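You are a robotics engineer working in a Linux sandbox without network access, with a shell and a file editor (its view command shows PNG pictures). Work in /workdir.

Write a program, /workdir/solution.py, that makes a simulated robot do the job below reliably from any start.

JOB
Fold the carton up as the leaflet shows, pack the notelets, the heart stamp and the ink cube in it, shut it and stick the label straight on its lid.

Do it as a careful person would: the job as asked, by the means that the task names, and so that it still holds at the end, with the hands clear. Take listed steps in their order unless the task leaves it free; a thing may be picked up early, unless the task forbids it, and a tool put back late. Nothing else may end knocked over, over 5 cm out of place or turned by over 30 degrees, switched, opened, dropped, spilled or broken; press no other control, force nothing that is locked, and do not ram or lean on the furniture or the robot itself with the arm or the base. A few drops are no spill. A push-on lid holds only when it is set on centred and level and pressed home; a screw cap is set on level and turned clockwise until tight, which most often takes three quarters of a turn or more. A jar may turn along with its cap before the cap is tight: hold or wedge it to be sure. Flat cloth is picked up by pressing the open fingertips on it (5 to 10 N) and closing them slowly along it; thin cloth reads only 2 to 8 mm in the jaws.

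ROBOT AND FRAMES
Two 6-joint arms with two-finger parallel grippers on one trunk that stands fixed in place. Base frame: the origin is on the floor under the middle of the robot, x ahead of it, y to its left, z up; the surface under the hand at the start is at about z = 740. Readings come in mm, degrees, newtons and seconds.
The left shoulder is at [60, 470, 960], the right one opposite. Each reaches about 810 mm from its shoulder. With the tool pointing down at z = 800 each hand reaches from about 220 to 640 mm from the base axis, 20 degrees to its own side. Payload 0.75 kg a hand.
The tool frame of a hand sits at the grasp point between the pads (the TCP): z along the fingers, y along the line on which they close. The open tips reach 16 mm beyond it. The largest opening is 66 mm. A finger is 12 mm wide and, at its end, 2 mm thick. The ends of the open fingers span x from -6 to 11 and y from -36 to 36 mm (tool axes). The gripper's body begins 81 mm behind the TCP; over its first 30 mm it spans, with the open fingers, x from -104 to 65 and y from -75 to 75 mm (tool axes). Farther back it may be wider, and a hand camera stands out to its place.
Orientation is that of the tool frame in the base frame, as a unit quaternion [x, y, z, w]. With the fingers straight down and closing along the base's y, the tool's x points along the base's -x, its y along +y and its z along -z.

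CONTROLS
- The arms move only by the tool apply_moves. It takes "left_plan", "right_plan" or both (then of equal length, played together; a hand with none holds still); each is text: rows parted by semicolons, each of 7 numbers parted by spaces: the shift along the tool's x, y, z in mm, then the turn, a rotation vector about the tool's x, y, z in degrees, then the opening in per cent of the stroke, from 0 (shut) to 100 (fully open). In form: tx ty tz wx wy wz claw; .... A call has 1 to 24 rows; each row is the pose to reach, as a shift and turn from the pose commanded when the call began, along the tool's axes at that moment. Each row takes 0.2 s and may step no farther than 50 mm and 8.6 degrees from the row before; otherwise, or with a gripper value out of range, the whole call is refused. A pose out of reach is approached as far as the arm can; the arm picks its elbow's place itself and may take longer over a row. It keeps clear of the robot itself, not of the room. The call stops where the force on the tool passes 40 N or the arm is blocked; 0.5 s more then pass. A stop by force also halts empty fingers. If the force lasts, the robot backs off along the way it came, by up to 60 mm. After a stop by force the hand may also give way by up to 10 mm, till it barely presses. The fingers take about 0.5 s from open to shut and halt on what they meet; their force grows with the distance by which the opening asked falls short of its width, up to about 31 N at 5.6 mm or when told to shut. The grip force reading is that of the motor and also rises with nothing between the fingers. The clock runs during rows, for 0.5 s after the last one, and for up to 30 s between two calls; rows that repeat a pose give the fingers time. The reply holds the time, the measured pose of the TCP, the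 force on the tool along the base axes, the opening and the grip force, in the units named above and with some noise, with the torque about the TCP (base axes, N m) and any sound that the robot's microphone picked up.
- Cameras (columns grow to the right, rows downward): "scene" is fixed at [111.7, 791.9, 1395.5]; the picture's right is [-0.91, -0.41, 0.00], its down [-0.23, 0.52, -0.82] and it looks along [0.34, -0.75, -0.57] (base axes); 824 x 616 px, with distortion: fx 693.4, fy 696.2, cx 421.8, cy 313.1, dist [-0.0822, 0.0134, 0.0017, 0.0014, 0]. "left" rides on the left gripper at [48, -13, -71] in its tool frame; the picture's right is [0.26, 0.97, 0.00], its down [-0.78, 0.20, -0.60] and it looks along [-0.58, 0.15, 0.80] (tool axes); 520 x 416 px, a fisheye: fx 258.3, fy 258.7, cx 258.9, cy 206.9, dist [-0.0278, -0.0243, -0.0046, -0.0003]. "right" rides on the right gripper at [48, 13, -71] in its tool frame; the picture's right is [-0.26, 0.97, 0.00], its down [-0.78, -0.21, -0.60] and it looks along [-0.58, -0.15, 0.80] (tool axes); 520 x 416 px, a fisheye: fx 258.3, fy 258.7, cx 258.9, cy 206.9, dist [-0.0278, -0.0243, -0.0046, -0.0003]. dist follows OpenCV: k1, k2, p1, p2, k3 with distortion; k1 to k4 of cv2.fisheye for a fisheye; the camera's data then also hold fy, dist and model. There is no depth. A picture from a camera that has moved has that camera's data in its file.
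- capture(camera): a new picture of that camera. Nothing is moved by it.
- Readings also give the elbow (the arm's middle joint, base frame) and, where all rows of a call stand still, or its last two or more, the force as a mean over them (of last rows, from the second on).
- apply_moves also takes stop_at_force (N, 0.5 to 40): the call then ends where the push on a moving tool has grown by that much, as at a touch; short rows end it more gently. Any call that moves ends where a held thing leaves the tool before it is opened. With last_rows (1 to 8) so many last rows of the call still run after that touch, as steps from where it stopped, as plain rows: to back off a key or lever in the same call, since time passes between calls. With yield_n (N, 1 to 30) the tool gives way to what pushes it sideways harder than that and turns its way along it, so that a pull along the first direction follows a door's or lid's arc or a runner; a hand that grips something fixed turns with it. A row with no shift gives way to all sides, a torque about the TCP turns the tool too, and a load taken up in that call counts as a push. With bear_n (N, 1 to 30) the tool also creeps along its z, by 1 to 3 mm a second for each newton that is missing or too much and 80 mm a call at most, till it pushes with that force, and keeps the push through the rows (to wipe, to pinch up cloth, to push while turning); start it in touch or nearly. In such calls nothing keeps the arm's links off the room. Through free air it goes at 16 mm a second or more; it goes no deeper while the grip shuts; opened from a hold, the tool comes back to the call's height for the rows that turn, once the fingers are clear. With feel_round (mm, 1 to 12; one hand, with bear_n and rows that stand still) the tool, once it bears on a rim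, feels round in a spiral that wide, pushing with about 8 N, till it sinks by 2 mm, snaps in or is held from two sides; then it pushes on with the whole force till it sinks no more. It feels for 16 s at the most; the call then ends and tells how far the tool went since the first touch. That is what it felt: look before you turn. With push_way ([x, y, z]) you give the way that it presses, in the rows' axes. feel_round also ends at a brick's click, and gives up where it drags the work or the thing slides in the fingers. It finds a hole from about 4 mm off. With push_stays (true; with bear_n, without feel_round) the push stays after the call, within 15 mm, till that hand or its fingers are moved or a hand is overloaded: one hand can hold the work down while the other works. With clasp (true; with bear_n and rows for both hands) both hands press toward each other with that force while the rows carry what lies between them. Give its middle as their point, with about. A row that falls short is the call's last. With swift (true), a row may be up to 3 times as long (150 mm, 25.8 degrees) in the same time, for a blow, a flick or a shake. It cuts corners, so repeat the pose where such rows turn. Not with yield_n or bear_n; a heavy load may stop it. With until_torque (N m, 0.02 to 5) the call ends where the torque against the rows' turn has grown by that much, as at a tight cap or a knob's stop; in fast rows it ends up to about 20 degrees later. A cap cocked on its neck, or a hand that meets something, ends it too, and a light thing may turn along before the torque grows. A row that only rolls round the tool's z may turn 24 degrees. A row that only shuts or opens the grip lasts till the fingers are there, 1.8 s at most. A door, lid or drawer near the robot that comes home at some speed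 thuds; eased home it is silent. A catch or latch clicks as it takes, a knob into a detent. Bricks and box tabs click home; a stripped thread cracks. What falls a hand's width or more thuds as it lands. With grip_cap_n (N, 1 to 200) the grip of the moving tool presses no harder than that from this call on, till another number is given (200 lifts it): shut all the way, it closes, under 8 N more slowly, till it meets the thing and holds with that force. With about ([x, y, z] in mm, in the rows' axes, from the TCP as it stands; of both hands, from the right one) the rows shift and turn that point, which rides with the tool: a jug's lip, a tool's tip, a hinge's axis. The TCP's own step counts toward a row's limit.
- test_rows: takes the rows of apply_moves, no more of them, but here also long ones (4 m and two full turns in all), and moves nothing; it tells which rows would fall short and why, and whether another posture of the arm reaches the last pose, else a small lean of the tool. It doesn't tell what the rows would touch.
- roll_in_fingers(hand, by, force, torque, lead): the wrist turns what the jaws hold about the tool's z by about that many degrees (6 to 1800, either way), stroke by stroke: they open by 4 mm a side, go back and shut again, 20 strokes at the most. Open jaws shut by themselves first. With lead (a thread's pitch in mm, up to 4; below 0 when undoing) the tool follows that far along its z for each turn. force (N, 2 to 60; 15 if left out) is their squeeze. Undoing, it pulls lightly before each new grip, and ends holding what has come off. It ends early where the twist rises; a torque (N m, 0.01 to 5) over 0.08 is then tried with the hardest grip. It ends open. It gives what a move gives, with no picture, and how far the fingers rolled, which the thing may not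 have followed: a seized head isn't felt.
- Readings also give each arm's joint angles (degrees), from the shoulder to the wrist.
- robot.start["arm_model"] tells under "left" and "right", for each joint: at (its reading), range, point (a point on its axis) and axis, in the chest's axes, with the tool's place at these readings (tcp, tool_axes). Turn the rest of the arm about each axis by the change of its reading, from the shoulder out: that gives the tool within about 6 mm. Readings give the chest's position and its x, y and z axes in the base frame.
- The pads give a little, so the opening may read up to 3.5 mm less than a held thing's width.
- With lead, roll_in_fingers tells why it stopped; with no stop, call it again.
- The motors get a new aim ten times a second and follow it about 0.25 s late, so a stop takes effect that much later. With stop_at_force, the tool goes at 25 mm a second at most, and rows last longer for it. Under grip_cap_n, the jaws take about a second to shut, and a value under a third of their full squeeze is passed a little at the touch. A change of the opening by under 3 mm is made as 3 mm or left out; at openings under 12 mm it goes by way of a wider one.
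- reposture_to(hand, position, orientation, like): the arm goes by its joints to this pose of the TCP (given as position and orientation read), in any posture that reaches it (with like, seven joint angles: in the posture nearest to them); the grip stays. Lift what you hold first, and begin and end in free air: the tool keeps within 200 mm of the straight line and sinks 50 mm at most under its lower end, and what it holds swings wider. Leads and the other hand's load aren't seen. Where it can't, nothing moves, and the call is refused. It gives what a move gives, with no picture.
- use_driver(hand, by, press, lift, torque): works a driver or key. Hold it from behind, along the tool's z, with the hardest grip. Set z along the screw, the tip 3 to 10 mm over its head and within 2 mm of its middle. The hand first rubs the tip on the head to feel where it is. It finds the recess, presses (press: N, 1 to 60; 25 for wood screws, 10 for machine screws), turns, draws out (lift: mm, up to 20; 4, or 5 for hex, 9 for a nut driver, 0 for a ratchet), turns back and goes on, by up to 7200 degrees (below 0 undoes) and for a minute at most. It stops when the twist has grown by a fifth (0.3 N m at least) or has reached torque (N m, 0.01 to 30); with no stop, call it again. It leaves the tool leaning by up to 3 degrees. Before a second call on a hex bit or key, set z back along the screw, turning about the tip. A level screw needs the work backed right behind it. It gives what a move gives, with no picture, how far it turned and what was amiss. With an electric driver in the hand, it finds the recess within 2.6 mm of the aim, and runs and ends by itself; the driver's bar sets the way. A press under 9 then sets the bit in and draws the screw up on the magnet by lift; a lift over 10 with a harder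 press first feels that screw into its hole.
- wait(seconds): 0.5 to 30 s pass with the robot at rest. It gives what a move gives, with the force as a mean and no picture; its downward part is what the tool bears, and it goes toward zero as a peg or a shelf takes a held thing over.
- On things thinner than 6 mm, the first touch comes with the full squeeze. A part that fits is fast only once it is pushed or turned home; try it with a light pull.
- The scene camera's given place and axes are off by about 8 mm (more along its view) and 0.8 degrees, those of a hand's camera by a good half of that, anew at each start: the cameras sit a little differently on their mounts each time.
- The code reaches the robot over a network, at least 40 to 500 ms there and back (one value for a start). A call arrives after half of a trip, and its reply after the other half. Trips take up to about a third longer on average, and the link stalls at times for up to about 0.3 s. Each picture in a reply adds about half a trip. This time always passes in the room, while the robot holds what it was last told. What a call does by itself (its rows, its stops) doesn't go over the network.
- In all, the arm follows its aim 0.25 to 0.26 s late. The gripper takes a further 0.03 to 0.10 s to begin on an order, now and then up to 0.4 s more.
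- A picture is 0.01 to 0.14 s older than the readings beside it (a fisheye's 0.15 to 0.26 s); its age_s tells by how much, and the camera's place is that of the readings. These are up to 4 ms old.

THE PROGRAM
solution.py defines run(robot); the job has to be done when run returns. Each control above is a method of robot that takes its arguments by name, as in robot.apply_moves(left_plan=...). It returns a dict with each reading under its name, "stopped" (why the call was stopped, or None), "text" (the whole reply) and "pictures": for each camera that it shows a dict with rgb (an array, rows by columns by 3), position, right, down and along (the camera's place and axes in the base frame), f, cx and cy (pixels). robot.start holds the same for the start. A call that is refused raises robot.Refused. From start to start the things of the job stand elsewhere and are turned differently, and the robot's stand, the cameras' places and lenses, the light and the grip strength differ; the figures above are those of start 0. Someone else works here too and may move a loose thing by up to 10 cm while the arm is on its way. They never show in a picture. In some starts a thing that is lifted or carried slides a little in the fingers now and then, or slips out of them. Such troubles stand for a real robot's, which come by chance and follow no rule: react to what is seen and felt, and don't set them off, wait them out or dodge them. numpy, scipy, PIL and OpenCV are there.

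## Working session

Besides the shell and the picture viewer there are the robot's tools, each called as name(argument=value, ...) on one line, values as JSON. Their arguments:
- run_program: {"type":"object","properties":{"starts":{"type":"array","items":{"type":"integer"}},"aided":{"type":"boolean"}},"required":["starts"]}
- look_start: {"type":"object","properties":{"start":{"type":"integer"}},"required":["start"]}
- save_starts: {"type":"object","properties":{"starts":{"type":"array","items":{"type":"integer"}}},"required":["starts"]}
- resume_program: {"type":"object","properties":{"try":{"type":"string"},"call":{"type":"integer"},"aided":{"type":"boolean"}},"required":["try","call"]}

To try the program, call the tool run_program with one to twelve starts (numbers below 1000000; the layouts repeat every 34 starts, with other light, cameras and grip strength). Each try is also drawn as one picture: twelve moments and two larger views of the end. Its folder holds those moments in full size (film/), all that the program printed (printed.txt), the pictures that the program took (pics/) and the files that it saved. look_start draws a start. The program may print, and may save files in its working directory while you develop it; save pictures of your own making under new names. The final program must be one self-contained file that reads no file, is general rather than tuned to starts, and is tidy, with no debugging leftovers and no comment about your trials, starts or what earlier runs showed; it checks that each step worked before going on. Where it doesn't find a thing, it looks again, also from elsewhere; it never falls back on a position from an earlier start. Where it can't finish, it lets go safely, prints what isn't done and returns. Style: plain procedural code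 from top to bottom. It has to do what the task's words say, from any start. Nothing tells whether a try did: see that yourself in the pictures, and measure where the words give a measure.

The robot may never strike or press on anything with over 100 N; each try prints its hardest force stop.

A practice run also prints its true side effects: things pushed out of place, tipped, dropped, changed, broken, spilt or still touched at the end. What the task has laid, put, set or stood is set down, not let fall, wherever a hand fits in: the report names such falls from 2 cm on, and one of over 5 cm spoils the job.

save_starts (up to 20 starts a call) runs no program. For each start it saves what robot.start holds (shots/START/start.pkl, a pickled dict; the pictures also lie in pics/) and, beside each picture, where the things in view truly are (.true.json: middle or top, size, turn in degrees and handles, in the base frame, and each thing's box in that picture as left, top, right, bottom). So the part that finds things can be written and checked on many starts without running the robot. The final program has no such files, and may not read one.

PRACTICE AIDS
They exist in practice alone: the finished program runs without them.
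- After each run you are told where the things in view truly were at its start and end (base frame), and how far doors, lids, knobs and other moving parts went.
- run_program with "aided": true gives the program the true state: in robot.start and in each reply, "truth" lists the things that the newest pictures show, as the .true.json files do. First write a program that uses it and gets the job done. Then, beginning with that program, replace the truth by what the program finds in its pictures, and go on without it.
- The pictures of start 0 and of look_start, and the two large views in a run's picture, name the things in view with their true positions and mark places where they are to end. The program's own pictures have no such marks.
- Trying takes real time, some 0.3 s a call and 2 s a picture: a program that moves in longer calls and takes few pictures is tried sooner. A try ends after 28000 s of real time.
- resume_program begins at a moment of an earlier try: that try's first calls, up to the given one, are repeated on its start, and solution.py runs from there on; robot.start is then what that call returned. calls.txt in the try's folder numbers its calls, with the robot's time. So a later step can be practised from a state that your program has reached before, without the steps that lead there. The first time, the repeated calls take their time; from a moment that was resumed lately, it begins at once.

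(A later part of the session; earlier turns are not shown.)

View /workdir/runs/077_start117/film.png

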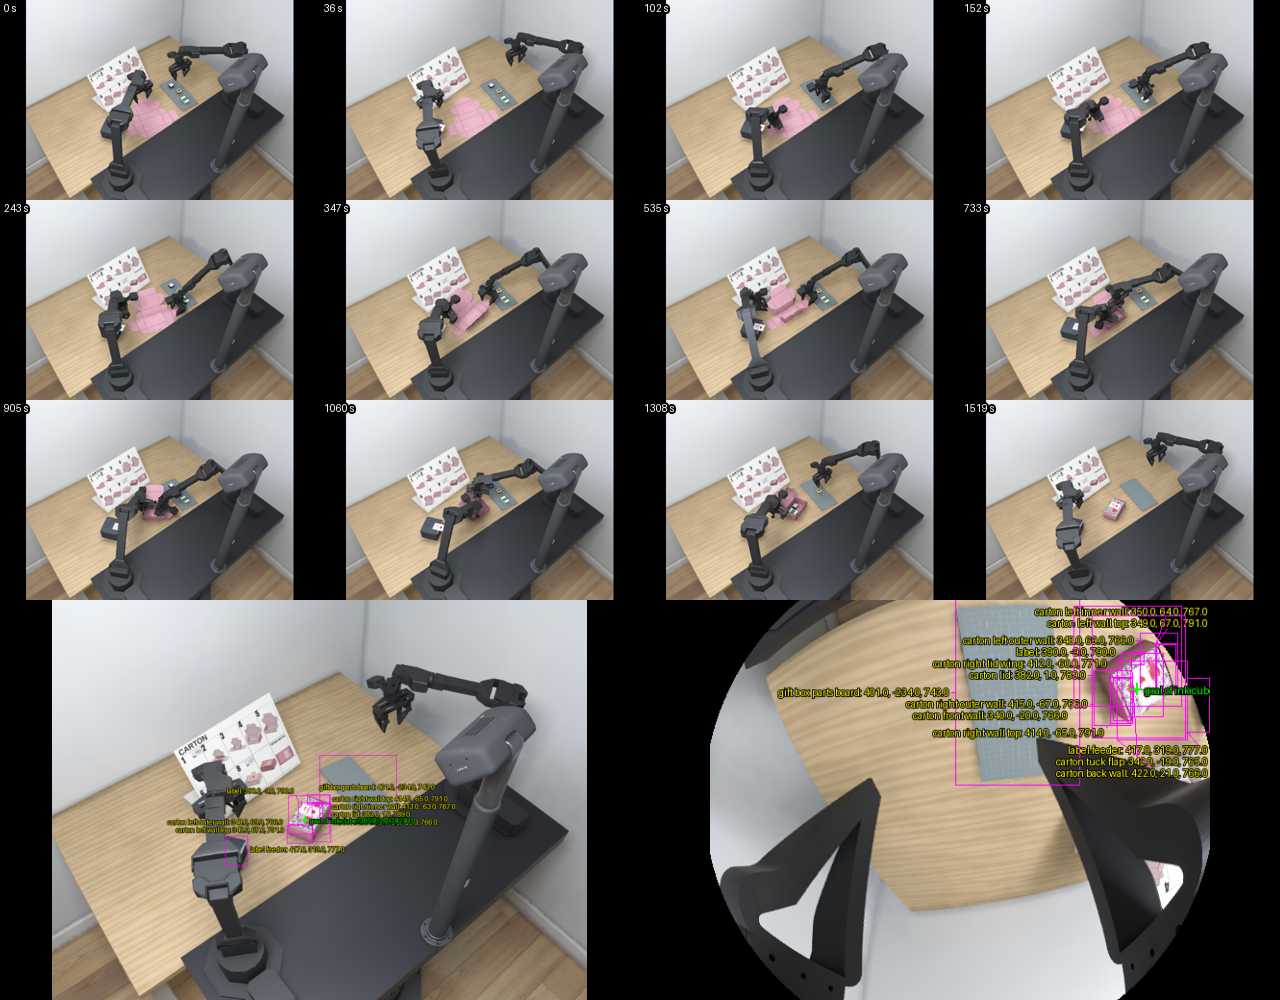

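```bash
cd /workdir/f; wc -l a.py b.py c.py d.py e.py g.py; cat b; cat a.py
```

```text
  292 a.py
  227 b.py
  281 c.py
  164 d.py
  360 e.py
  741 g.py
 2065 total
cd /workdir/f; cat a.py b.py c.py d.py e.py g.py dbg.py > ../solution.py; echo "$1" >> ../solution.py; python3 -m pyflakes ../solution.py 2>/dev/null | head; python3 -c "exec(open('/workdir/solution.py').read())"
import re
from functools import lru_cache
from itertools import product

import numpy as np
import cv2
from scipy.optimize import least_squares, minimize
from scipy.spatial import cKDTree
from scipy.spatial.distance import cdist
from scipy.spatial.transform import Rotation as Rot

HANDS = ('left', 'right')
SIDE = {'left': -1, 'right': 1}          # the sign of u on each hand's side of the carton
OTHER = {'left': 'right', 'right': 'left'}
JOINTS = [0, 1, 3, 4, 5, 6]
UPPER_ARM, FOREARM, HAND, ELBOW = 305.9, 300.0, 200.0, 11.2   # three lengths, and the elbow's reading when it is straight
TABLE = 740.0
CARD = 1.5
DOWN = np.diag([-1.0, 1.0, -1.0])
TIP = np.array([2.7, 0.0, 16.5])         # middle of the shut fingertips, tool axes
STICK = np.array([0.12, 0.72, 0.46, 0.16, 0.20, 0.19])   # degrees that a joint trails its command
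SAG = np.array([0.0, 1.05, 0.48, -0.07, 0.0, 0.0])       # degrees that it hangs below its command
STIFF = np.array([43.0, 265.0, 227.0, 78.0, 37.0, 10.4])  # N m per radian
S = {}


class Failed(Exception):
    pass


# ---------------------------------------------------------------- geometry

def unit(v):
    v = np.asarray(v, float)
    return v / np.linalg.norm(v)


def rot(axis, deg):
    if isinstance(axis, str):
        axis = np.eye(3)['xyz'.index(axis)]
    return cv2.Rodrigues(unit(axis) * np.radians(deg))[0]


def from_vec(deg):
    return cv2.Rodrigues(np.radians(np.asarray(deg, float)))[0]


def to_vec(R):
    return Rot.from_matrix(R).as_rotvec(degrees=True)


def axes(z, y):
    """Tool axes with the fingers along z that close as nearly along y as they can."""
    z = unit(z)
    x = unit(np.cross(y, z))
    return np.column_stack([x, np.cross(z, x), z])


# ---------------------------------------------------------------- the arms

def forward(h, q, jacobian=False):
    m = S['model'][h]
    R, t, points, ways = np.eye(3), np.zeros(3), [], []
    for point, axis, turn in zip(m['point'], m['axis'], np.radians(q - m['at'])):
        points.append(R @ point + t)
        ways.append(R @ axis)
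        r = cv2.Rodrigues(axis * turn)[0]
        t = t + R @ (point - r @ point)
        R = R @ r
    p = R @ m['tcp'] + t
    if jacobian:
        return p, R @ m['axes'], np.vstack([np.cross(ways, p - np.array(points)).T, 100 * np.array(ways).T]), points
    return p, R @ m['axes']


def inverse(h, p, R, q):
    """Joint angles near q for a pose, and by how much they miss it."""
    q = np.array(q, float)
    for _ in range(40):
        p0, R0, J, _ = forward(h, q, True)
        miss = np.r_[p - p0, 100 * np.radians(to_vec(R @ R0.T))]
        if np.linalg.norm(miss) < 0.01:
            break
        step = np.linalg.solve(J.T @ J + np.eye(6), J.T @ miss)
        q += np.degrees(step) * 0.4 / max(0.4, abs(step).max())
    return q, np.linalg.norm(miss)


def next_joints(h, p, R, q):
    """Like inverse, for the next row of a path: near a straight wrist the forearm rolls little and the hand leans a bit instead."""
    start, q = q, np.array(q, float)
    for _ in range(25):
        p0, R0, J, _ = forward(h, q, True)
        J[:3] += np.cross(J[3:].T / 100, R0 @ TIP).T
        drag = 40 * max(0, 1 - abs(q[4] - S['offset'][h][4]) / 20)
        J = np.vstack([J, np.eye(6)[3] * drag])
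        miss = np.r_[p - p0 + (R - R0) @ TIP, 100 * np.radians(to_vec(R @ R0.T)), drag * np.radians(start[3] - q[3])]
        step = np.linalg.solve(J.T @ J + np.eye(6), J.T @ miss)
        q += np.degrees(step) * 0.4 / max(0.4, abs(step).max())
        if abs(step).max() < 1e-5:
            break
    return q, max(np.linalg.norm(miss[:3]), np.linalg.norm(miss[3:6]) / 14)


def margin(h, q):
    limits = S['model'][h]['range']
    return np.minimum(q - limits[:, 0], limits[:, 1] - q).min(-1)


def postures(h, p, R):
    """The joint angles of the usual posture for any array of poses, and the degrees (or millimetres of reach) to spare."""
    x, y, z = np.moveaxis(p - HAND * R[..., 2] - S['model'][h]['point'][1], -1, 0)
    heading, out = np.arctan2(y, x), np.hypot(x, y)
    span = np.hypot(out, z)
    upper = np.arctan2(z, out) + np.arccos(np.clip((span ** 2 + UPPER_ARM ** 2 - FOREARM ** 2) / (2 * UPPER_ARM * span), -1, 1))
    fore = np.arctan2(z - UPPER_ARM * np.sin(upper), out - UPPER_ARM * np.cos(upper))
    along = np.stack([np.cos(fore) * np.cos(heading), np.cos(fore) * np.sin(heading), np.sin(fore)], -1)
    across = np.stack([-np.sin(heading), np.cos(heading), 0 * heading], -1)
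    W = np.stack([along, across, np.cross(across, along)], -2) @ R
    roll, bend, spin = np.arctan2(W[..., 1, 2], W[..., 2, 2]), np.arccos(np.clip(W[..., 0, 2], -1, 1)), np.arctan2(W[..., 0, 1], -W[..., 0, 0])
    q = np.degrees(np.stack([SIDE[h] * heading, -upper, upper - fore, SIDE[h] * roll, bend, SIDE[h] * spin], -1))
    q += np.array([0, 90 - ELBOW, ELBOW, 0, 0, 0]) - S['offset'][h]
    return q, np.minimum(margin(h, q), UPPER_ARM + FOREARM - 3 - span)


def read_pose(h):
    r = S['reply']
    return np.array(r[h + '_position'], float), Rot.from_quat(r[h + '_orientation']).as_matrix()


def read_joints(h):
    return inverse(h, *read_pose(h), np.array(S['reply'][h + '_joint angles'])[JOINTS])[0]


def opening(h):
    return S['reply'][h + '_width']


def wait(seconds):
    S['reply'] = S['robot'].wait(seconds=seconds)


def now(h):
    """Where the tool truly is."""
    return forward(h, read_joints(h) + S['offset'][h])


def begin(robot):
    S.update(robot=robot, reply=robot.start, model={}, offset={}, mount={}, command={}, joints={}, lead={}, trim={}, grip={},
             adrift=set(HANDS), clicked=False, load={}, holds={}, packed=[], lean=dict.fromkeys(HANDS, 1.6), shunned=[],
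             place=np.array([350.0, 0.0, -90.0]), angles=dict.fromkeys(NAMES[1:], 0.0), unsure={},
             things={'stand': box((-10, 0, 645), 0, (400, 2000, 400))})
    S['given mount'] = {}
    chest = np.array(robot.start['chest position'])
    for h in HANDS:
        m = robot.start['arm_model'][h]
        S['model'][h] = dict(at=np.array(m['at'])[JOINTS], range=np.array(m['range'])[JOINTS],
                             point=np.array(m['point'])[JOINTS] + chest, axis=[unit(m['axis'][j]) for j in JOINTS],
                             tcp=m['tcp'] + chest, axes=Rot.from_matrix(np.transpose(m['tool_axes'])).as_matrix())
        p, R = read_pose(h)
        c, Rc = given_pose(robot.start['pictures'][h])
        S['mount'][h] = S['given mount'][h] = (R.T @ (c - p), R.T @ Rc)
        S['offset'][h] = np.zeros(6)
        S['command'][h] = (p, R)
        S['joints'][h] = read_joints(h)
        S['lead'][h] = np.zeros(6)
        S['trim'][h] = np.zeros(6)
        S['grip'][h] = 100.0


def aim(h):
    """The true pose that the hand was last sent to."""
    return forward(h, S['joints'][h] + S['offset'][h])


def restate(h):
    """Give a hand its commanded pose anew: after a stop the robot counts from where the hand is."""
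    p, R = S['command'][h]
    S['reply'] = S['robot'].reposture_to(hand=h, position=list(p), orientation=list(Rot.from_matrix(R).as_quat()),
                                         like=S['reply'][h + '_joint angles'])
    S['adrift'].discard(h)
    if S['reply']['stopped']:
        S['adrift'].update(HANDS)


def send(rows, **options):
    """Play rows of commanded poses (p, R, grip), for one hand or both."""
    while all(rows.values()):
        fine = {h: [S['command'][h] + (S['grip'][h],)] for h in rows}
        for row in zip(*rows.values()):
            count = max(len(between(fine[h][-1], pose, 49, 8.4, np.zeros(3))) for h, pose in zip(rows, row))
            for h, pose in zip(rows, row):
                fine[h] += between(fine[h][-1], pose, 49, 8.4, np.zeros(3), count)
        plans = {h + '_plan': '; '.join(' '.join('%.3f' % v for v in np.r_[R0.T @ (p - p0), to_vec(R0.T @ R), g]) for p, R, g in poses[:24])
                 for h, ((p0, R0, _), *poses) in fine.items()}
        S['reply'] = reply = S['robot'].apply_moves(**plans, **options)
        S['clicked'] |= 'click' in str(reply.get('heard'))
        stop = reply['stopped']
        done = int(re.search(r'row (\d+)', stop)[1]) if stop and 'row' in stop else 24
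        for h, poses in fine.items():
            p, R, S['grip'][h] = poses[:done + 1][-1]
            S['command'][h], rows[h] = (p, R), poses[done + 1:]
        if stop and 'left the tool' in stop:
            # Card that springs from between the fingers is no reason to end.
            S['adrift'].update(HANDS)
            for h in HANDS * 3:
                if h in S['adrift']:
                    restate(h)
        elif stop or any('out of reach' in key for key in reply):
            for h in HANDS:
                S['joints'][h], S['lead'][h] = read_joints(h), np.zeros(6)
                S['command'][h] = forward(h, S['joints'][h] - SAG)
            S['adrift'].update(HANDS)
            raise Failed(stop or 'a pose was out of reach')


def strain(h, q, force, point=TIP):
    """How far the joints' commands must lie ahead for a point of the tool to push with this force."""
    _, R, J, _ = forward(h, q + S['offset'][h], True)
    return np.degrees(J.T @ np.r_[force, np.cross(R @ point, force) / 100] / 1000 / STIFF)


def press(h, force, point=TIP, shares=(1,)):
    """Stay where the hand is and push with this force."""
    q = S['joints'][h] = read_joints(h)
    S['lead'][h] = np.zeros(6)
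    send({h: [forward(h, q - SAG + strain(h, q, share * np.array(force, float), point)) + (S['grip'][h],) for share in shares]})


def follow(paths, rest=1, push={}, **options):
    """Take the hands through true poses (p, R, grip), one to a row, leading each joint by its friction."""
    rows, ends = {}, {}
    count = max(map(len, paths.values())) + rest
    for h, path in paths.items():
        q, lead, rows[h] = S['joints'][h], S['lead'][h], []
        for p, R, g in path:
            new, miss = next_joints(h, p, R, q + S['offset'][h])
            new -= S['offset'][h]
            if miss > 1 or margin(h, new) < 1.2:
                raise Failed('the %s hand does not reach %s %s' % (h, np.round(p), np.round(new)))
            lead = np.clip(lead + 4 * (new - q), -STICK, STICK)
            q = new
            rows[h].append(forward(h, q + lead - SAG + S['trim'][h] + (strain(h, q, *push[h]) if h in push else 0)) + (g,))
        rows[h] += rows[h][-1:] * (count - len(path))
        ends[h] = q, lead
    for h in ends:
        S['joints'][h], S['lead'][h] = ends[h]
    send(rows, **options)


def between(a, b, step=25.0, turn=6.0, point=TIP, least=1):
    """Poses from a (left out) to b, with the given point of the tool on a straight line."""
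    start, end = a[0] + a[1] @ point, b[0] + b[1] @ point
    w = to_vec(a[1].T @ b[1])
    n = int(max(least, np.ceil(np.linalg.norm(end - start) / step), np.ceil(np.linalg.norm(w) / turn)))
    path = []
    for t in np.arange(1, n + 1) / n:
        R = a[1] @ from_vec(w * t)
        path.append((start + t * (end - start) - R @ point, R, b[2]))
    return path


def route(h, poses, step=25.0, turn=6.0):
    """Rows through the poses (p, R) or (p, R, grip), from where the hand was last sent."""
    path, last = [], aim(h) + (S['grip'][h],)
    for pose in poses:
        pose = (np.asarray(pose[0], float), pose[1], pose[2] if len(pose) > 2 else last[2])
        path += between(last, pose, step, turn)
        last = pose
    return path


def go(h, *poses, step=25.0, turn=6.0, **options):
    follow({h: route(h, poses, step, turn)}, **options)


def settle(h, within=0.8, tries=4):
    """In free air, nudge the joints until the fingertips are where they were sent."""
    for _ in range(tries):
        (p, R), (p0, R0) = aim(h), now(h)
        if np.linalg.norm(p + R @ TIP - p0 - R0 @ TIP) < within:
            break
        miss = S['joints'][h] - read_joints(h)
        lead = S['lead'][h].copy()
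        for j in np.flatnonzero(abs(miss) > 0.04):
            if lead[j] * np.sign(miss[j]) < 0.9 * STICK[j]:
                lead[j] = np.sign(miss[j]) * STICK[j]
                S['trim'][h][j] *= 0.5
            else:
                S['trim'][h][j] += 0.8 * miss[j]
        S['lead'][h] = lead
        send({h: [forward(h, S['joints'][h] + lead - SAG + S['trim'][h]) + (S['grip'][h],)] * 2})
```

```bash
cd /workdir/f; cat b.py c.py
```

```text
# ---------------------------------------------------------------- the carton's panels

def mirrored(half):
    return half + [(-u, v) for u, v in half[::-1] if u]


# name: (parent, a point of its crease, the way from the crease to its free end, outline), all on the flat blank
PANELS = {
    'base': (None, (0, 0), (1, 0), mirrored([(75.7, -46), (75.7, 46)])),
    'front': ('base', (0, -46), (0, -1), mirrored([(0, -86), (6, -88), (10.5, -92), (12, -95.5), (73.4, -95.5), (73.4, -46)])),
    'back': ('base', (0, 46), (0, 1), mirrored([(73.4, 46), (73.4, 96)])),
    'lid': ('back', (0, 96), (0, 1), mirrored([(67.5, 96), (67.5, 185.5)])),
    'tuck': ('lid', (0, 185.5), (0, 1), mirrored([(63, 185.5), (63, 208), (60, 219), (53, 226), (43, 229)])),
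}
for hand, s in SIDE.items():
    for part, parent, u, corners in [
            ('front ear', 'front', 73.4, [(73.4, -93.5), (92, -93.5), (114.5, -79), (114.5, -53), (111, -49), (73.4, -49)]),
            ('back ear', 'back', 73.4, [(73.4, 49), (111, 49), (114.5, 53), (114.5, 79), (92, 93.5), (73.4, 93.5)]),
            ('outer', 'base', 75.7, [(75.7, -46.5), (125.7, -46.5), (125.7, 46.5), (75.7, 46.5)]),
            ('top', hand + ' outer', 125.7, [(125.7, -44), (130.6, -43.3), (130.6, 43.3), (125.7, 44)]),
            ('inner', hand + ' top', 130.6, [(130.6, -43.3), (179, -41), (179, 41), (130.6, 43.3)]),
            ('wing', 'lid', 67.5, [(67.5, 98), (76, 99), (90, 107), (100, 118), (107, 130), (109.5, 140), (109.5, 164), (67.5, 180)])]:
        PANELS[hand + ' ' + part] = (parent, (s * u, 0), (s, 0), [(s * a, b) for a, b in corners[::s]])


def fold(angles):
    """For each panel, the turn and shift that take it from the flat blank to its place in the carton's frame."""
    poses = {None: (np.eye(3), np.zeros(3))}
    for name, (parent, point, way, _) in PANELS.items():
        R, t = poses[parent]
        r = rot([way[1], -way[0], 0], angles.get(name, 0.0))
        c = np.array([point[0], point[1], CARD / 2])
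        poses[name] = (R @ r, t + R @ (c - r @ c))
    return poses


def spread(corners, step=5.0):
    corners = np.array(corners, 'float32')
    low, high = corners.min(0), corners.max(0)
    grid = np.stack(np.meshgrid(*[np.linspace(a, b, int((b - a) / step) + 2) for a, b in zip(low, high)]), -1).reshape(-1, 2)
    inside = [cv2.pointPolygonTest(corners, tuple(p), True) > -0.3 for p in grid.tolist()]
    return np.c_[grid[inside], np.full(sum(inside), CARD / 2)]


SKIN = {name: spread(panel[3]) for name, panel in PANELS.items()}


@lru_cache(None)
def hand_balls(h, width):
    """Balls (x, y, z, radius) in the tool's axes that fill the hand."""
    balls = []
    for side in (-1, 1):
        for s in (2, 7, 13, 20, 28, 37, 47, 58, 70, 84):
            r, wide = 1.2 + 0.15 * s, s if s < 80 else 45
            for x in np.linspace(-2.5 - 0.22 * wide + r, 8 + 0.3 * wide - r, 3):
                balls.append((x, side * (width / 2 + r), 16.5 - s, r))
        balls += [(x, side * y, -97, 16) for x in (-14, 14) for y in (12, 36, 60)]
    balls += [(0, 0, z, 32) for z in (-112, -140, -170, -200)]
    balls += [(54, 14 * SIDE[h], -78, 11), (-50, 0, -127, 18), (-82, 0, -122, 28)]
    return np.array(balls)


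# ---------------------------------------------------------------- moving through free air

def box(centre, yaw, size, slope=0):
    return np.array(centre, float), rot('z', yaw) @ rot('x', slope), np.array(size) / 2


def box_gap(points, centre, R, half):
    beyond = abs((points - centre) @ R) - half
    return np.linalg.norm(np.maximum(beyond, 0), axis=-1) + np.minimum(beyond.max(-1), 0)


def clearance(points):
    """How far points are from the nearest of the things round the carton; below zero inside one."""
    return np.min([box_gap(points, *thing) for thing in S['things'].values()], 0)


def hand_at(h, pose):
    balls = hand_balls(h, round(pose[2] * 0.66))
    return np.c_[balls[:, :3] @ pose[1].T + pose[0], balls[:, 3]]


def body(h, q, grip):
    """Balls that fill the hand, what it carries and the forearm, in the base frame."""
    p, R, _, joints = forward(h, q + S['offset'][h], True)
    arm = [np.r_[joints[4] + (joints[2] - joints[4]) * k, 36] for k in np.linspace(0, 1, 8)]
    load = [np.r_[p + R @ [0, 0, 30 if S['load'][h][0] == 'label' else 6], 34]] if h in S['load'] else []
    return np.vstack([hand_at(h, (p, R, grip))] + arm + load)


def carton_points():
    origin, M = frame(S['place'])
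    return np.vstack([SKIN[name] @ R.T + t for name, (R, t) in fold(S['angles']).items() if name]) @ M.T + origin


def apart(h, balls):
    """How far a hand's balls are from the other arm."""
    others = body(OTHER[h], S['joints'][OTHER[h]], S['grip'][OTHER[h]])
    return (cdist(balls[:, :3], others[:, :3]) - balls[:, 3:] - others[:, 3]).min()


def room(h, q, grip, tree):
    """How far the hand in this posture is from the nearest thing; the tree holds the carton's points."""
    balls = body(h, q, grip)
    gaps = [tree.query(balls[:, :3])[0], clearance(balls[:, :3]), balls[:, 2] - TABLE]
    return min((np.min(gaps, 0) - balls[:, 3]).min(), apart(h, balls))


def posture(h, p, R):
    q, spare = postures(h, p, R)
    return q if spare > 1.5 else None


def is_free(h, pose, least=15):
    q = posture(h, *pose[:2])
    return q is not None and room(h, q, pose[2], cKDTree(carton_points())) > least


def swing(h, stops):
    """Joint angles, one set to a row, through the given ones."""
    rows = []
    for a, b in zip(stops, stops[1:]):
        (p0, R0), (p1, R1) = forward(h, a), forward(h, b)
        n = int(max(abs(b - a).max() / 7.5, np.linalg.norm(p1 - p0) / 42, np.linalg.norm(to_vec(R0.T @ R1)) / 7.5)) + 1
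        rows += [a + (b - a) * t for t in np.arange(1, n + 1) / n]
    return rows


def travel(h, pose):
    """Take a hand to a pose by the shortest of several ways that keeps clear of things."""
    start, goal = S['joints'][h], posture(h, *pose[:2])
    if goal is None:
        raise Failed('the %s hand does not reach %s' % (h, np.round(pose[0])))
    grip = S['grip'][h] if h in S['load'] else pose[2]
    if OTHER[h] not in S['holds'] and apart(h, body(h, goal, grip)) < 10:
        stand_aside(OTHER[h])
    tree = cKDTree(carton_points())
    vias = []
    for q in (start, goal):
        p, R = forward(h, q + S['offset'][h])
        shifts = [[0, 0, 45], [0, 0, 100], [0, 0, 160], -50 * R[:, 2], [-25, -SIDE[h] * 70, 60], [-50, -SIDE[h] * 110, 130]]
        vias.append([[]] + [[v] for v in (posture(h, p + shift, R) for shift in shifts) if v is not None and v[4] > min(25, q[4] - 3)])
    ways = sorted((swing(h, [start] + a + b + [goal]) for a in vias[0] for b in vias[1]), key=len)
    first, last = room(h, start, S['grip'][h], tree), room(h, goal, grip, tree)
    best = (-np.inf, None)
    for way in ways:
        spare = np.inf
        for i, q in enumerate(way):
            wanted = min(18, first + 3 * i, last + 3 * (len(way) - 1 - i))
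            spare = min(spare, room(h, q, grip if i > 1 else S['grip'][h], tree) - wanted)
            if spare <= best[0]:
                break
        else:
            best = (spare, way)
        if best[0] > -2:
            break
    if best[0] < -4 or last < 4: print('   TRAVEL', h, 'spare %.0f first %.0f last %.0f' % (best[0], first, last))
    follow({h: [forward(h, q + S['offset'][h]) + (grip if i else S['grip'][h],) for i, q in enumerate(best[1] + [goal])]}, rest=0)
    (p, R), (p0, R0) = aim(h), now(h)
    if h in S['adrift'] or np.linalg.norm(p + R @ TIP - p0 - R0 @ TIP) > 25:
        restate(h)


# ---------------------------------------------------------------- poses at the carton

def frame(place):
    """Origin and axes of the carton (u to the right, v to the lid, z up) from x, y and yaw."""
    return np.array([place[0], place[1], TABLE]), rot('z', place[2])


def tilt(du, dv, az):
    """Tool axes in the carton's frame: the hand leans du degrees toward +u and dv toward +v; its camera is on the side az."""
    z = unit([-np.tan(np.radians(du)), -np.tan(np.radians(dv)), -1])
    return axes(z, np.cross(z, [np.cos(np.radians(az)), np.sin(np.radians(az)), 0]))


def own(h):
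    """The direction of a hand's own side in the carton's frame, in degrees."""
    return 90 - 90 * SIDE[h]


def at(u, v, z, R, grip=None, point=TIP):
    """The pose that puts a point of the tool at (u, v, z) of the carton's frame, with the axes R of that frame."""
    origin, M = frame(S['place'])
    return (origin + M @ [u, v, z] - M @ R @ point, M @ R) + (() if grip is None else (grip,))


def over(x, y, z, R):
    """The pose with the open fingertips z above a spot of the table, with axes R as for a carton that lies straight."""
    R = rot('z', -90) @ R
    return np.array([x, y, TABLE + z]) - R @ TIP, R, 100


def pad(R, way, width):
    """The tip of the finger that lies toward this way, in the tool's axes."""
    return TIP + [0, np.sign(R[:, 1] @ way) * width / 2, 0]


def finger_at(u, v, z, R, way, width):
    return at(u, v, z, R, width / 0.66, pad(R, way, width))


def back(pose, distance, up=0):
    """A pose drawn back along its fingers, and raised."""
    return (pose[0] - distance * pose[1][:, 2] + [0, 0, up],) + pose[1:]


def opened(pose, width):
    return pose[:2] + (width / 0.66,)


def local(h, point=TIP):
    """Where a point of the tool is in the carton's frame."""
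    (origin, M), (p, R) = frame(S['place']), now(h)
    return M.T @ (p + R @ point - origin)


def sweep(pose, who, marks, step):
    """The poses pose(who, mark) for marks in small steps on from the first of the given ones."""
    marks, path = np.array(marks, float), []
    for a, b in zip(marks, marks[1:]):
        n = int(np.linalg.norm(b - a) / step) + 1
        path += [pose(who, a + (b - a) * t) for t in np.arange(1, n + 1) / n]
    return path


# ---------------------------------------------------------------- cameras

def given_pose(pic):
    return np.array(pic['position'], float), Rot.from_matrix(np.transpose([pic['right'], pic['down'], pic['along']])).as_matrix()


def project(pic, points, pose=None):
    """Pixels of base-frame points in a hand camera's fisheye picture."""
    c, R = pose or pic['pose']
    X, k = (points - c) @ R, pic['dist']
    r = np.hypot(X[..., 0], X[..., 1]) + 1e-9
    t = np.minimum(np.arctan2(r, X[..., 2]), 1.35)
    s = t * (1 + t ** 2 * (k[0] + t ** 2 * (k[1] + t ** 2 * (k[2] + t ** 2 * k[3])))) / r
    return np.stack([pic['f'] * X[..., 0] * s + pic['cx'], pic['fy'] * X[..., 1] * s + pic['cy']], -1)


def on_level(pic, pixels, z):
    """The points at height z that these pixels show."""
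    d = (np.asarray(pixels, float) - [pic['cx'], pic['cy']]) / [pic['f'], pic['fy']]
    r, k = np.linalg.norm(d, axis=-1, keepdims=True) + 1e-9, pic['dist']
    angles = np.linspace(0, 1.35, 200)
    t = np.interp(r, angles * np.polyval([k[3], k[2], k[1], k[0], 1], angles ** 2), angles)
    c, R = pic['pose']
    rays = np.concatenate([d / r * np.sin(t), np.cos(t)], -1) @ R.T
    return c + rays * (z - c[2]) / np.minimum(rays[..., 2:], -0.05)


def sample(image, pixels, outside=0):
    pixels = pixels.astype('float32')
    return cv2.remap(image, pixels[..., 0], pixels[..., 1], cv2.INTER_LINEAR, borderValue=outside)


def camera_pose(h, q, offset=None, mount=None):
    p, R = forward(h, q + (S['offset'][h] if offset is None else offset))
    c, Rc = mount or S['mount'][h]
    return p + R @ c, R @ Rc


def look(h):
    """A picture from a hand, once it has come to rest."""
    wait(0.5)
    pic = dict(S['robot'].capture(camera=h)['pictures'][h], hand=h)
    c, Rc = given_pose(pic)
    c0, R0 = S['given mount'][h]
    R = Rc @ R0.T
    pic['q'] = inverse(h, c - R @ c0, R, S['joints'][h])[0]
    pic['pose'] = camera_pose(h, pic['q'])
    pic['hands'] = np.vstack([body(k, read_joints(k), opening(k) / 0.66) for k in HANDS])
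    return shade(pic)


def shade(pic):
    """Add to a picture how pink and how light each pixel is, where it shows card, and where the hands hide the view."""
    r, g, b = cv2.split(cv2.GaussianBlur(pic['rgb'].astype('float32'), (0, 0), 0.7))
    total = r + g + b + 30
    pic['pink'], pic['light'] = (b + 0.35 * r - 1.35 * g) / total, np.log(total)
    wood = (g - b > 0.03 * total) & (total > 220)
    level, bright = (np.median(pic['pink'][wood]), np.median(total[wood])) if wood.sum() > 2000 else (-0.05, 450)
    near = np.zeros(total.shape, 'uint8')
    X = (pic['hands'][:, :3] - pic['pose'][0]) @ pic['pose'][1]
    for pixel, point, radius in zip(project(pic, pic['hands'][:, :3]), X, pic['hands'][:, 3]):
        if point[2] > 0.3 * np.linalg.norm(point):
            cv2.circle(near, tuple(pixel.astype(int).tolist()), int(pic['f'] * (radius + 7) / np.linalg.norm(point)), 1, -1)
    dark = (total < 0.58 * bright) & ((near > 0) & (r - g < 0.13 * total) | (r - np.minimum(g, b) < 0.05 * total)) | (total < 0.17 * bright)
    dark = cv2.morphologyEx(cv2.medianBlur(dark.astype('uint8'), 5), cv2.MORPH_OPEN, np.ones((5, 5)))
    pic['hidden'] = cv2.dilate(dark, np.ones((3, 3))).astype('float32')
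    pic['fingers'] = pic['hidden'] * near
    pic['card'] = ((pic['pink'] > level + 0.055) & (r - g > np.where(r > 248, 8, 0.025 * total))).astype('float32')
    pic['small'] = [cv2.resize(m, None, fx=0.25, fy=0.25, interpolation=cv2.INTER_AREA) for m in (pic['card'] * (1 - pic['hidden']), 1 - pic['hidden'])]
    return pic


# ---------------------------------------------------------------- following the carton in pictures

def line_points(corners, step):
    """Points along the sides of an outline, and the way that each side runs."""
    points, ways = [], []
    corners = np.array(corners, float)
    for a, b in zip(corners, np.roll(corners, -1, 0)):
        length = np.linalg.norm(b - a)
        n = int(round(length / step))
        points += [a + t * (b - a) for t in (np.arange(n) + 0.5) / max(n, 1)]
        ways += [(b - a) / length] * n
    return np.array(points), np.array(ways)


def edge_table():
    """For points on all edges of the flat blank: the place, the edge's way, the panel, and whether it is that panel's crease."""
    rows = []
    for i, name in enumerate(NAMES):
        for point, way in zip(*line_points(PANELS[name][3], 5)):
            creases = [n for n in NAMES[1:] if name in (n, PANELS[n][0]) and abs((point - PANELS[n][1]) @ PANELS[n][2]) < 0.1
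                       and cv2.pointPolygonTest(np.float32(PANELS[n][3]), tuple(point), True) > -0.1]
            if creases in ([], [name]):
                rows.append([*point, CARD / 2, *way, 0, i, len(creases)])
    rows = np.array(rows)
    return rows[:, :3], rows[:, 3:6], rows[:, 6].astype(int), rows[:, 7] > 0


def panel_map():
    """The number of the panel, from 1, at each half millimetre of the flat blank."""
    image = np.zeros((1000, 1000), 'uint8')
    for i, name in enumerate(NAMES):
        cv2.fillPoly(image, [np.round(2 * np.array(PANELS[name][3]) + 500).astype('int32')], i + 1)
    return image


def carried_by(hinge, name):
    return name is not None and (name == hinge or carried_by(hinge, PANELS[name][0]))


NAMES = list(PANELS)
EDGE_POINT, EDGE_WAY, EDGE_PANEL, EDGE_CREASE = edge_table()
PANEL_MAP = panel_map()
CARRIES = np.array([[carried_by(hinge, name) for name in NAMES] for hinge in NAMES])
RINGS = [np.array([(*(a + t * (b - a)), CARD / 2) for a, b in zip(c, np.roll(c, -1, 0)) for t in np.arange(0, 1, 30 / (np.linalg.norm(b - a) + 1))])
         for c in (np.array(panel[3], float) for panel in PANELS.values())]


def placed(place, angles):
    """The turns and shifts that take each panel from the flat blank to the base frame."""
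    origin, M = frame(place)
    turns, shifts = zip(*map(fold(angles).get, NAMES))
    return M @ np.array(turns), np.array(shifts) @ M.T + origin


def cast(eye, points, turns, shifts):
    """For the rays from the eye through the points: how far before each point a panel is met (-inf if none is)."""
    start = np.einsum('pi,pij->pj', eye - shifts, turns)[:, None]
    ways = (points - eye) @ turns
    t = (CARD / 2 - start[..., 2]) / (ways[..., 2] + 1e-9)
    spot = np.clip(2 * (start[..., :2] + t[..., None] * ways[..., :2]) + 500.5, 0, 999).astype(int)
    met = (PANEL_MAP[spot[..., 1], spot[..., 0]] == np.arange(1, len(NAMES) + 1)[:, None]) & (t > 0)
    return np.where(met, 1 - t, -np.inf).max(0) * np.linalg.norm(points - eye, axis=1)


def find_edges(pic, place, angles, reach, panels, rim_only=False):
    """Search across each visible edge of these panels: its number, point, pixel, normal, the edge found (pixels off) and its strength."""
    turns, shifts = placed(place, angles)
    bent = np.array([abs(angles.get(name, 0)) > 30 for name in NAMES])
    index = np.flatnonzero(panels[EDGE_PANEL] & (bent[EDGE_PANEL] | ~EDGE_CREASE))
    eye, panel = pic['pose'][0], EDGE_PANEL[index]
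    points = np.einsum('nij,nj->ni', turns[panel], EDGE_POINT[index]) + shifts[panel]
    ways = np.einsum('nij,nj->ni', turns[panel], EDGE_WAY[index])
    across = np.cross(points - eye, ways)
    slant = np.linalg.norm(across, axis=1, keepdims=True)
    across *= 3 / slant
    seen = (cast(eye, points, turns, shifts) < 2) & (slant[:, 0] > 0.3 * np.linalg.norm(points - eye, axis=1))
    side = np.isfinite(cast(eye, points - across, turns, shifts)) * 1.0 - np.isfinite(cast(eye, points + across, turns, shifts))
    pixels = project(pic, points)
    normals = (project(pic, points + ways) - pixels)[:, ::-1] * [1, -1]
    normals *= np.sign(((project(pic, points + across) - pixels) * normals).sum(1, keepdims=True)) / (np.linalg.norm(normals, axis=1, keepdims=True) + 1e-9)
    s = np.arange(-reach - 3, reach + 3.1, 0.5)
    line = pixels[:, None] + s[:, None] * normals[:, None]
    hidden = cv2.dilate(sample(pic['hidden'], line, 1), np.ones((1, 11)))[:, 6:-6] > 0.2
    fall, step = [cv2.filter2D(sample(pic[key], line), -1, np.r_[np.ones(4), 0, -np.ones(4)][None] / 4)[:, 6:-6] for key in ('pink', 'light')]
    within = cv2.blur(sample(pic['card'], line), (13, 1))[:, 6:-6] > 0.6
    strength = np.where(side[:, None] != 0, side[:, None] * fall / 0.05, within * abs(step) / 0.14) * ~hidden
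    best = (np.tanh(strength / 2) * (1 - 0.4 * (s[6:-6] / reach) ** 2)).argmax(1)
    before, peak, after = [strength[np.arange(len(best)), np.clip(best + k, 0, len(s) - 13)] for k in (-1, 0, 1)]
    off = s[6:-6][best] + 0.5 * np.clip((after - before) / (2 * abs(2 * peak - before - after) + 1e-6), -1, 1)
    keep = seen & ~hidden[:, hidden.shape[1] // 2] & ((side != 0) | (not rim_only))
    return [v[keep] for v in (index, points, pixels, normals, off, np.clip(peak, 0, 1))]


def overlap(pic, place, angles):
    """How well the carton's outline covers the card in a picture, from 0 to 1."""
    card, valid = pic['small']
    drawn, printed = np.zeros((2,) + card.shape, 'uint8')
    for name, ring, R, t in zip(NAMES, RINGS, *placed(place, angles)):
        corners = [np.round(4 * project(pic, ring @ R.T + t) - 6).astype('int32')]
        cv2.fillPoly(drawn, corners, 1, shift=4)
        if name == 'lid' and (pic['pose'][0] - t) @ R[:, 2] < 0:
            cv2.fillPoly(printed, corners, 1, shift=4)
    card, valid = card * (1 - printed), valid * (1 - printed)
    both = (drawn * card).sum()
    return both / ((drawn * valid).sum() + card.sum() - both + 1)


def search_place(pic, angles, near=None):
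    """Find the carton anywhere in a picture; returns its place and how well it fits."""
    count, labels, stats, _ = cv2.connectedComponentsWithStats((pic['small'][0] > 0.5).astype('uint8'))
    if count < 2:
        return None, 0
    spots = on_level(pic, np.argwhere(labels == 1 + stats[1:, 4].argmax())[:, ::-1] * 4 + 1.5, TABLE + 10)[:, :2]
    middle = np.vstack([SKIN[name] @ R.T + t for name, R, t in zip(NAMES, *placed((0, 0, 0), angles))]).mean(0)
    yaws = np.arange(-180, 180, 30) if near is None else near[2] + np.arange(-50, 51, 25)
    guesses = [np.r_[np.median(spots, 0) - (rot('z', yaw) @ middle)[:2], yaw] for yaw in yaws]
    guesses += [] if near is None else [near]
    fits = [minimize(lambda x: -overlap(pic, x, angles), g, method='Nelder-Mead',
                     options=dict(initial_simplex=g + np.vstack([np.zeros(3), np.diag([25, 25, 10])]), xatol=1.5, fatol=1, maxfev=70)) for g in guesses]
    best = min(fits, key=lambda fit: fit.fun)
    return best.x, -best.fun


def fit_carton(pics, place, angles, panels, reaches, loose=()):
    """Move the place and the hinges' angles until the edges of these panels lie on those in the pictures."""
    x0 = np.r_[place, [angles.get(name, 0.0) for name in NAMES[1:]]]
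    x = x0.copy()
    doubt = np.r_[20, 20, 10, [10 if name in loose else 2 if abs(angles.get(name, 0)) > 3 else 0.7 for name in NAMES[1:]]]
    for reach in reaches:
        angles = dict(zip(NAMES[1:], x[3:]))
        turns, shifts = placed(x[:3], angles)
        pivots = np.array([R @ [*PANELS[name][1], CARD / 2] + t for name, R, t in zip(NAMES, turns, shifts)])
        spins = np.array([R @ [PANELS[name][2][1], -PANELS[name][2][0], 0] for name, R in zip(NAMES, turns)])
        spins[0] = 0, 0, 1
        found = []
        for pic in pics:
            index, points, pixels, normals, off, strength = find_edges(pic, x[:3], angles, reach, panels)
            slope = np.stack([((project(pic, points + d) - pixels) * normals).sum(1) for d in np.eye(3)], 1)
            turn = (np.cross(spins[:, None], points - pivots[:, None]) * slope).sum(2) * CARRIES[:, EDGE_PANEL[index]]
            found.append(np.c_[slope[:, :2], np.radians(turn.T), off, strength])
        found = np.vstack(found)
        J, off, strength = found[:, :-2], found[:, -2], found[:, -1]
        move = np.zeros(len(x))
        for _ in range(5):
            weight = 0.25 * (strength > 0.4) * strength / (1 + ((off - J @ move) / max(1, reach / 3)) ** 2)
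            move = np.linalg.solve(J.T * weight @ J + np.diag(doubt ** -2.0), J.T * weight @ off + (x0 - x) / doubt ** 2)
        x += move
    good = (strength > 0.5) & (abs(off) < 2)
    return x[:3], dict(zip(NAMES[1:], x[3:])), good.sum() / max(len(good), 60)


def scan_hinge(pics, place, angles, hinge, low, high):
    """The angle of one hinge, within limits, at which its panels fit the pictures best."""
    def merit(angle):
        trial = {**angles, hinge: angle}
        edges = sum((find_edges(pic, place, trial, 1.5, CARRIES[NAMES.index(hinge)])[5] - 0.7).sum() for pic in pics)
        return edges + 150 * sum(overlap(pic, place, trial) for pic in pics) - abs(angle - angles.get(hinge, 0)) / 15
    return max(np.arange(low, high + 1, 2.5), key=merit)


def track(pics, place, angles, open_hinges):
    """The carton's place and angles from pictures; open_hinges gives limits for the angles that are not known well."""
    firm = ~CARRIES[[NAMES.index(name) for name in open_hinges]].any(0)
    place, angles, _ = fit_carton(pics, place, angles, firm, (12, 8, 4))
    for name, (low, high) in open_hinges.items():
        angles[name] = scan_hinge(pics, place, angles, name, low, high)
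    return fit_carton(pics, place, angles, np.ones(len(NAMES), bool), (7, 5, 3, 3), open_hinges)


def fit_rim(pic, place):
    """Fit the camera's pose to the flat blank's rim and keep the edges found with the picture; True if it fits."""
    origin, M = frame(place)
    for reach in (20, 14, 8, 4, 3):
        _, points, pixels, normals, off, strength = find_edges(pic, place, {}, reach, np.ones(len(NAMES), bool), rim_only=True)
        points, pixels, normals = [v[strength > 0.6] for v in (points + [0, 0, 0.45], pixels + off[:, None] * normals, normals)]
        if len(points) < 70:
            return False
        c, R = pic['pose']

        def misses(x):
            return np.r_[((project(pic, points, (c + x[:3], from_vec(x[3:] / 2) @ R)) - pixels) * normals).sum(1), x * reach * 0.01]
        fit = least_squares(misses, np.zeros(6), loss='cauchy', f_scale=max(0.5, reach / 5))
        pic['pose'] = c + fit.x[:3], from_vec(fit.x[3:] / 2) @ R
    pic['rim'] = ((points - origin) @ M, pixels, normals)
    return np.median(abs(fit.fun[:-6])) < 0.7 and overlap(pic, place, {}) > 0.5


def calibrate(groups):
    """Fit the joints' offsets and the cameras' mounts to groups (place, pictures) of the flat blank; returns the last place and the misfit."""
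    def unpack(x, h):
        c, R = S['given mount'][h]
        x = x[12 * HANDS.index(h):]
        return x[:6], (c + x[6:9], from_vec(x[9:12]) @ R)

    def misses(x):
        out = [x[:24] * np.tile([0.5] * 6 + [0.25] * 3 + [2.0] * 3, 2)]
        for place, (_, pics) in zip(x[24:].reshape(-1, 3), groups):
            origin, M = frame(place)
            for pic in pics:
                local, pixels, normals = pic['rim']
                pose = camera_pose(pic['hand'], pic['q'], *unpack(x, pic['hand']))
                out.append(0.5 * ((project(pic, local @ M.T + origin, pose) - pixels) * normals).sum(1))
        return out
    x = least_squares(lambda x: np.concatenate(misses(x)), np.concatenate([np.zeros(24)] + [place for place, _ in groups]), loss='soft_l1').x
    for h in HANDS:
        S['offset'][h], S['mount'][h] = unpack(x, h)
    return x[-3:], max(2 * np.median(abs(pixels)) for pixels in misses(x)[1:])
```

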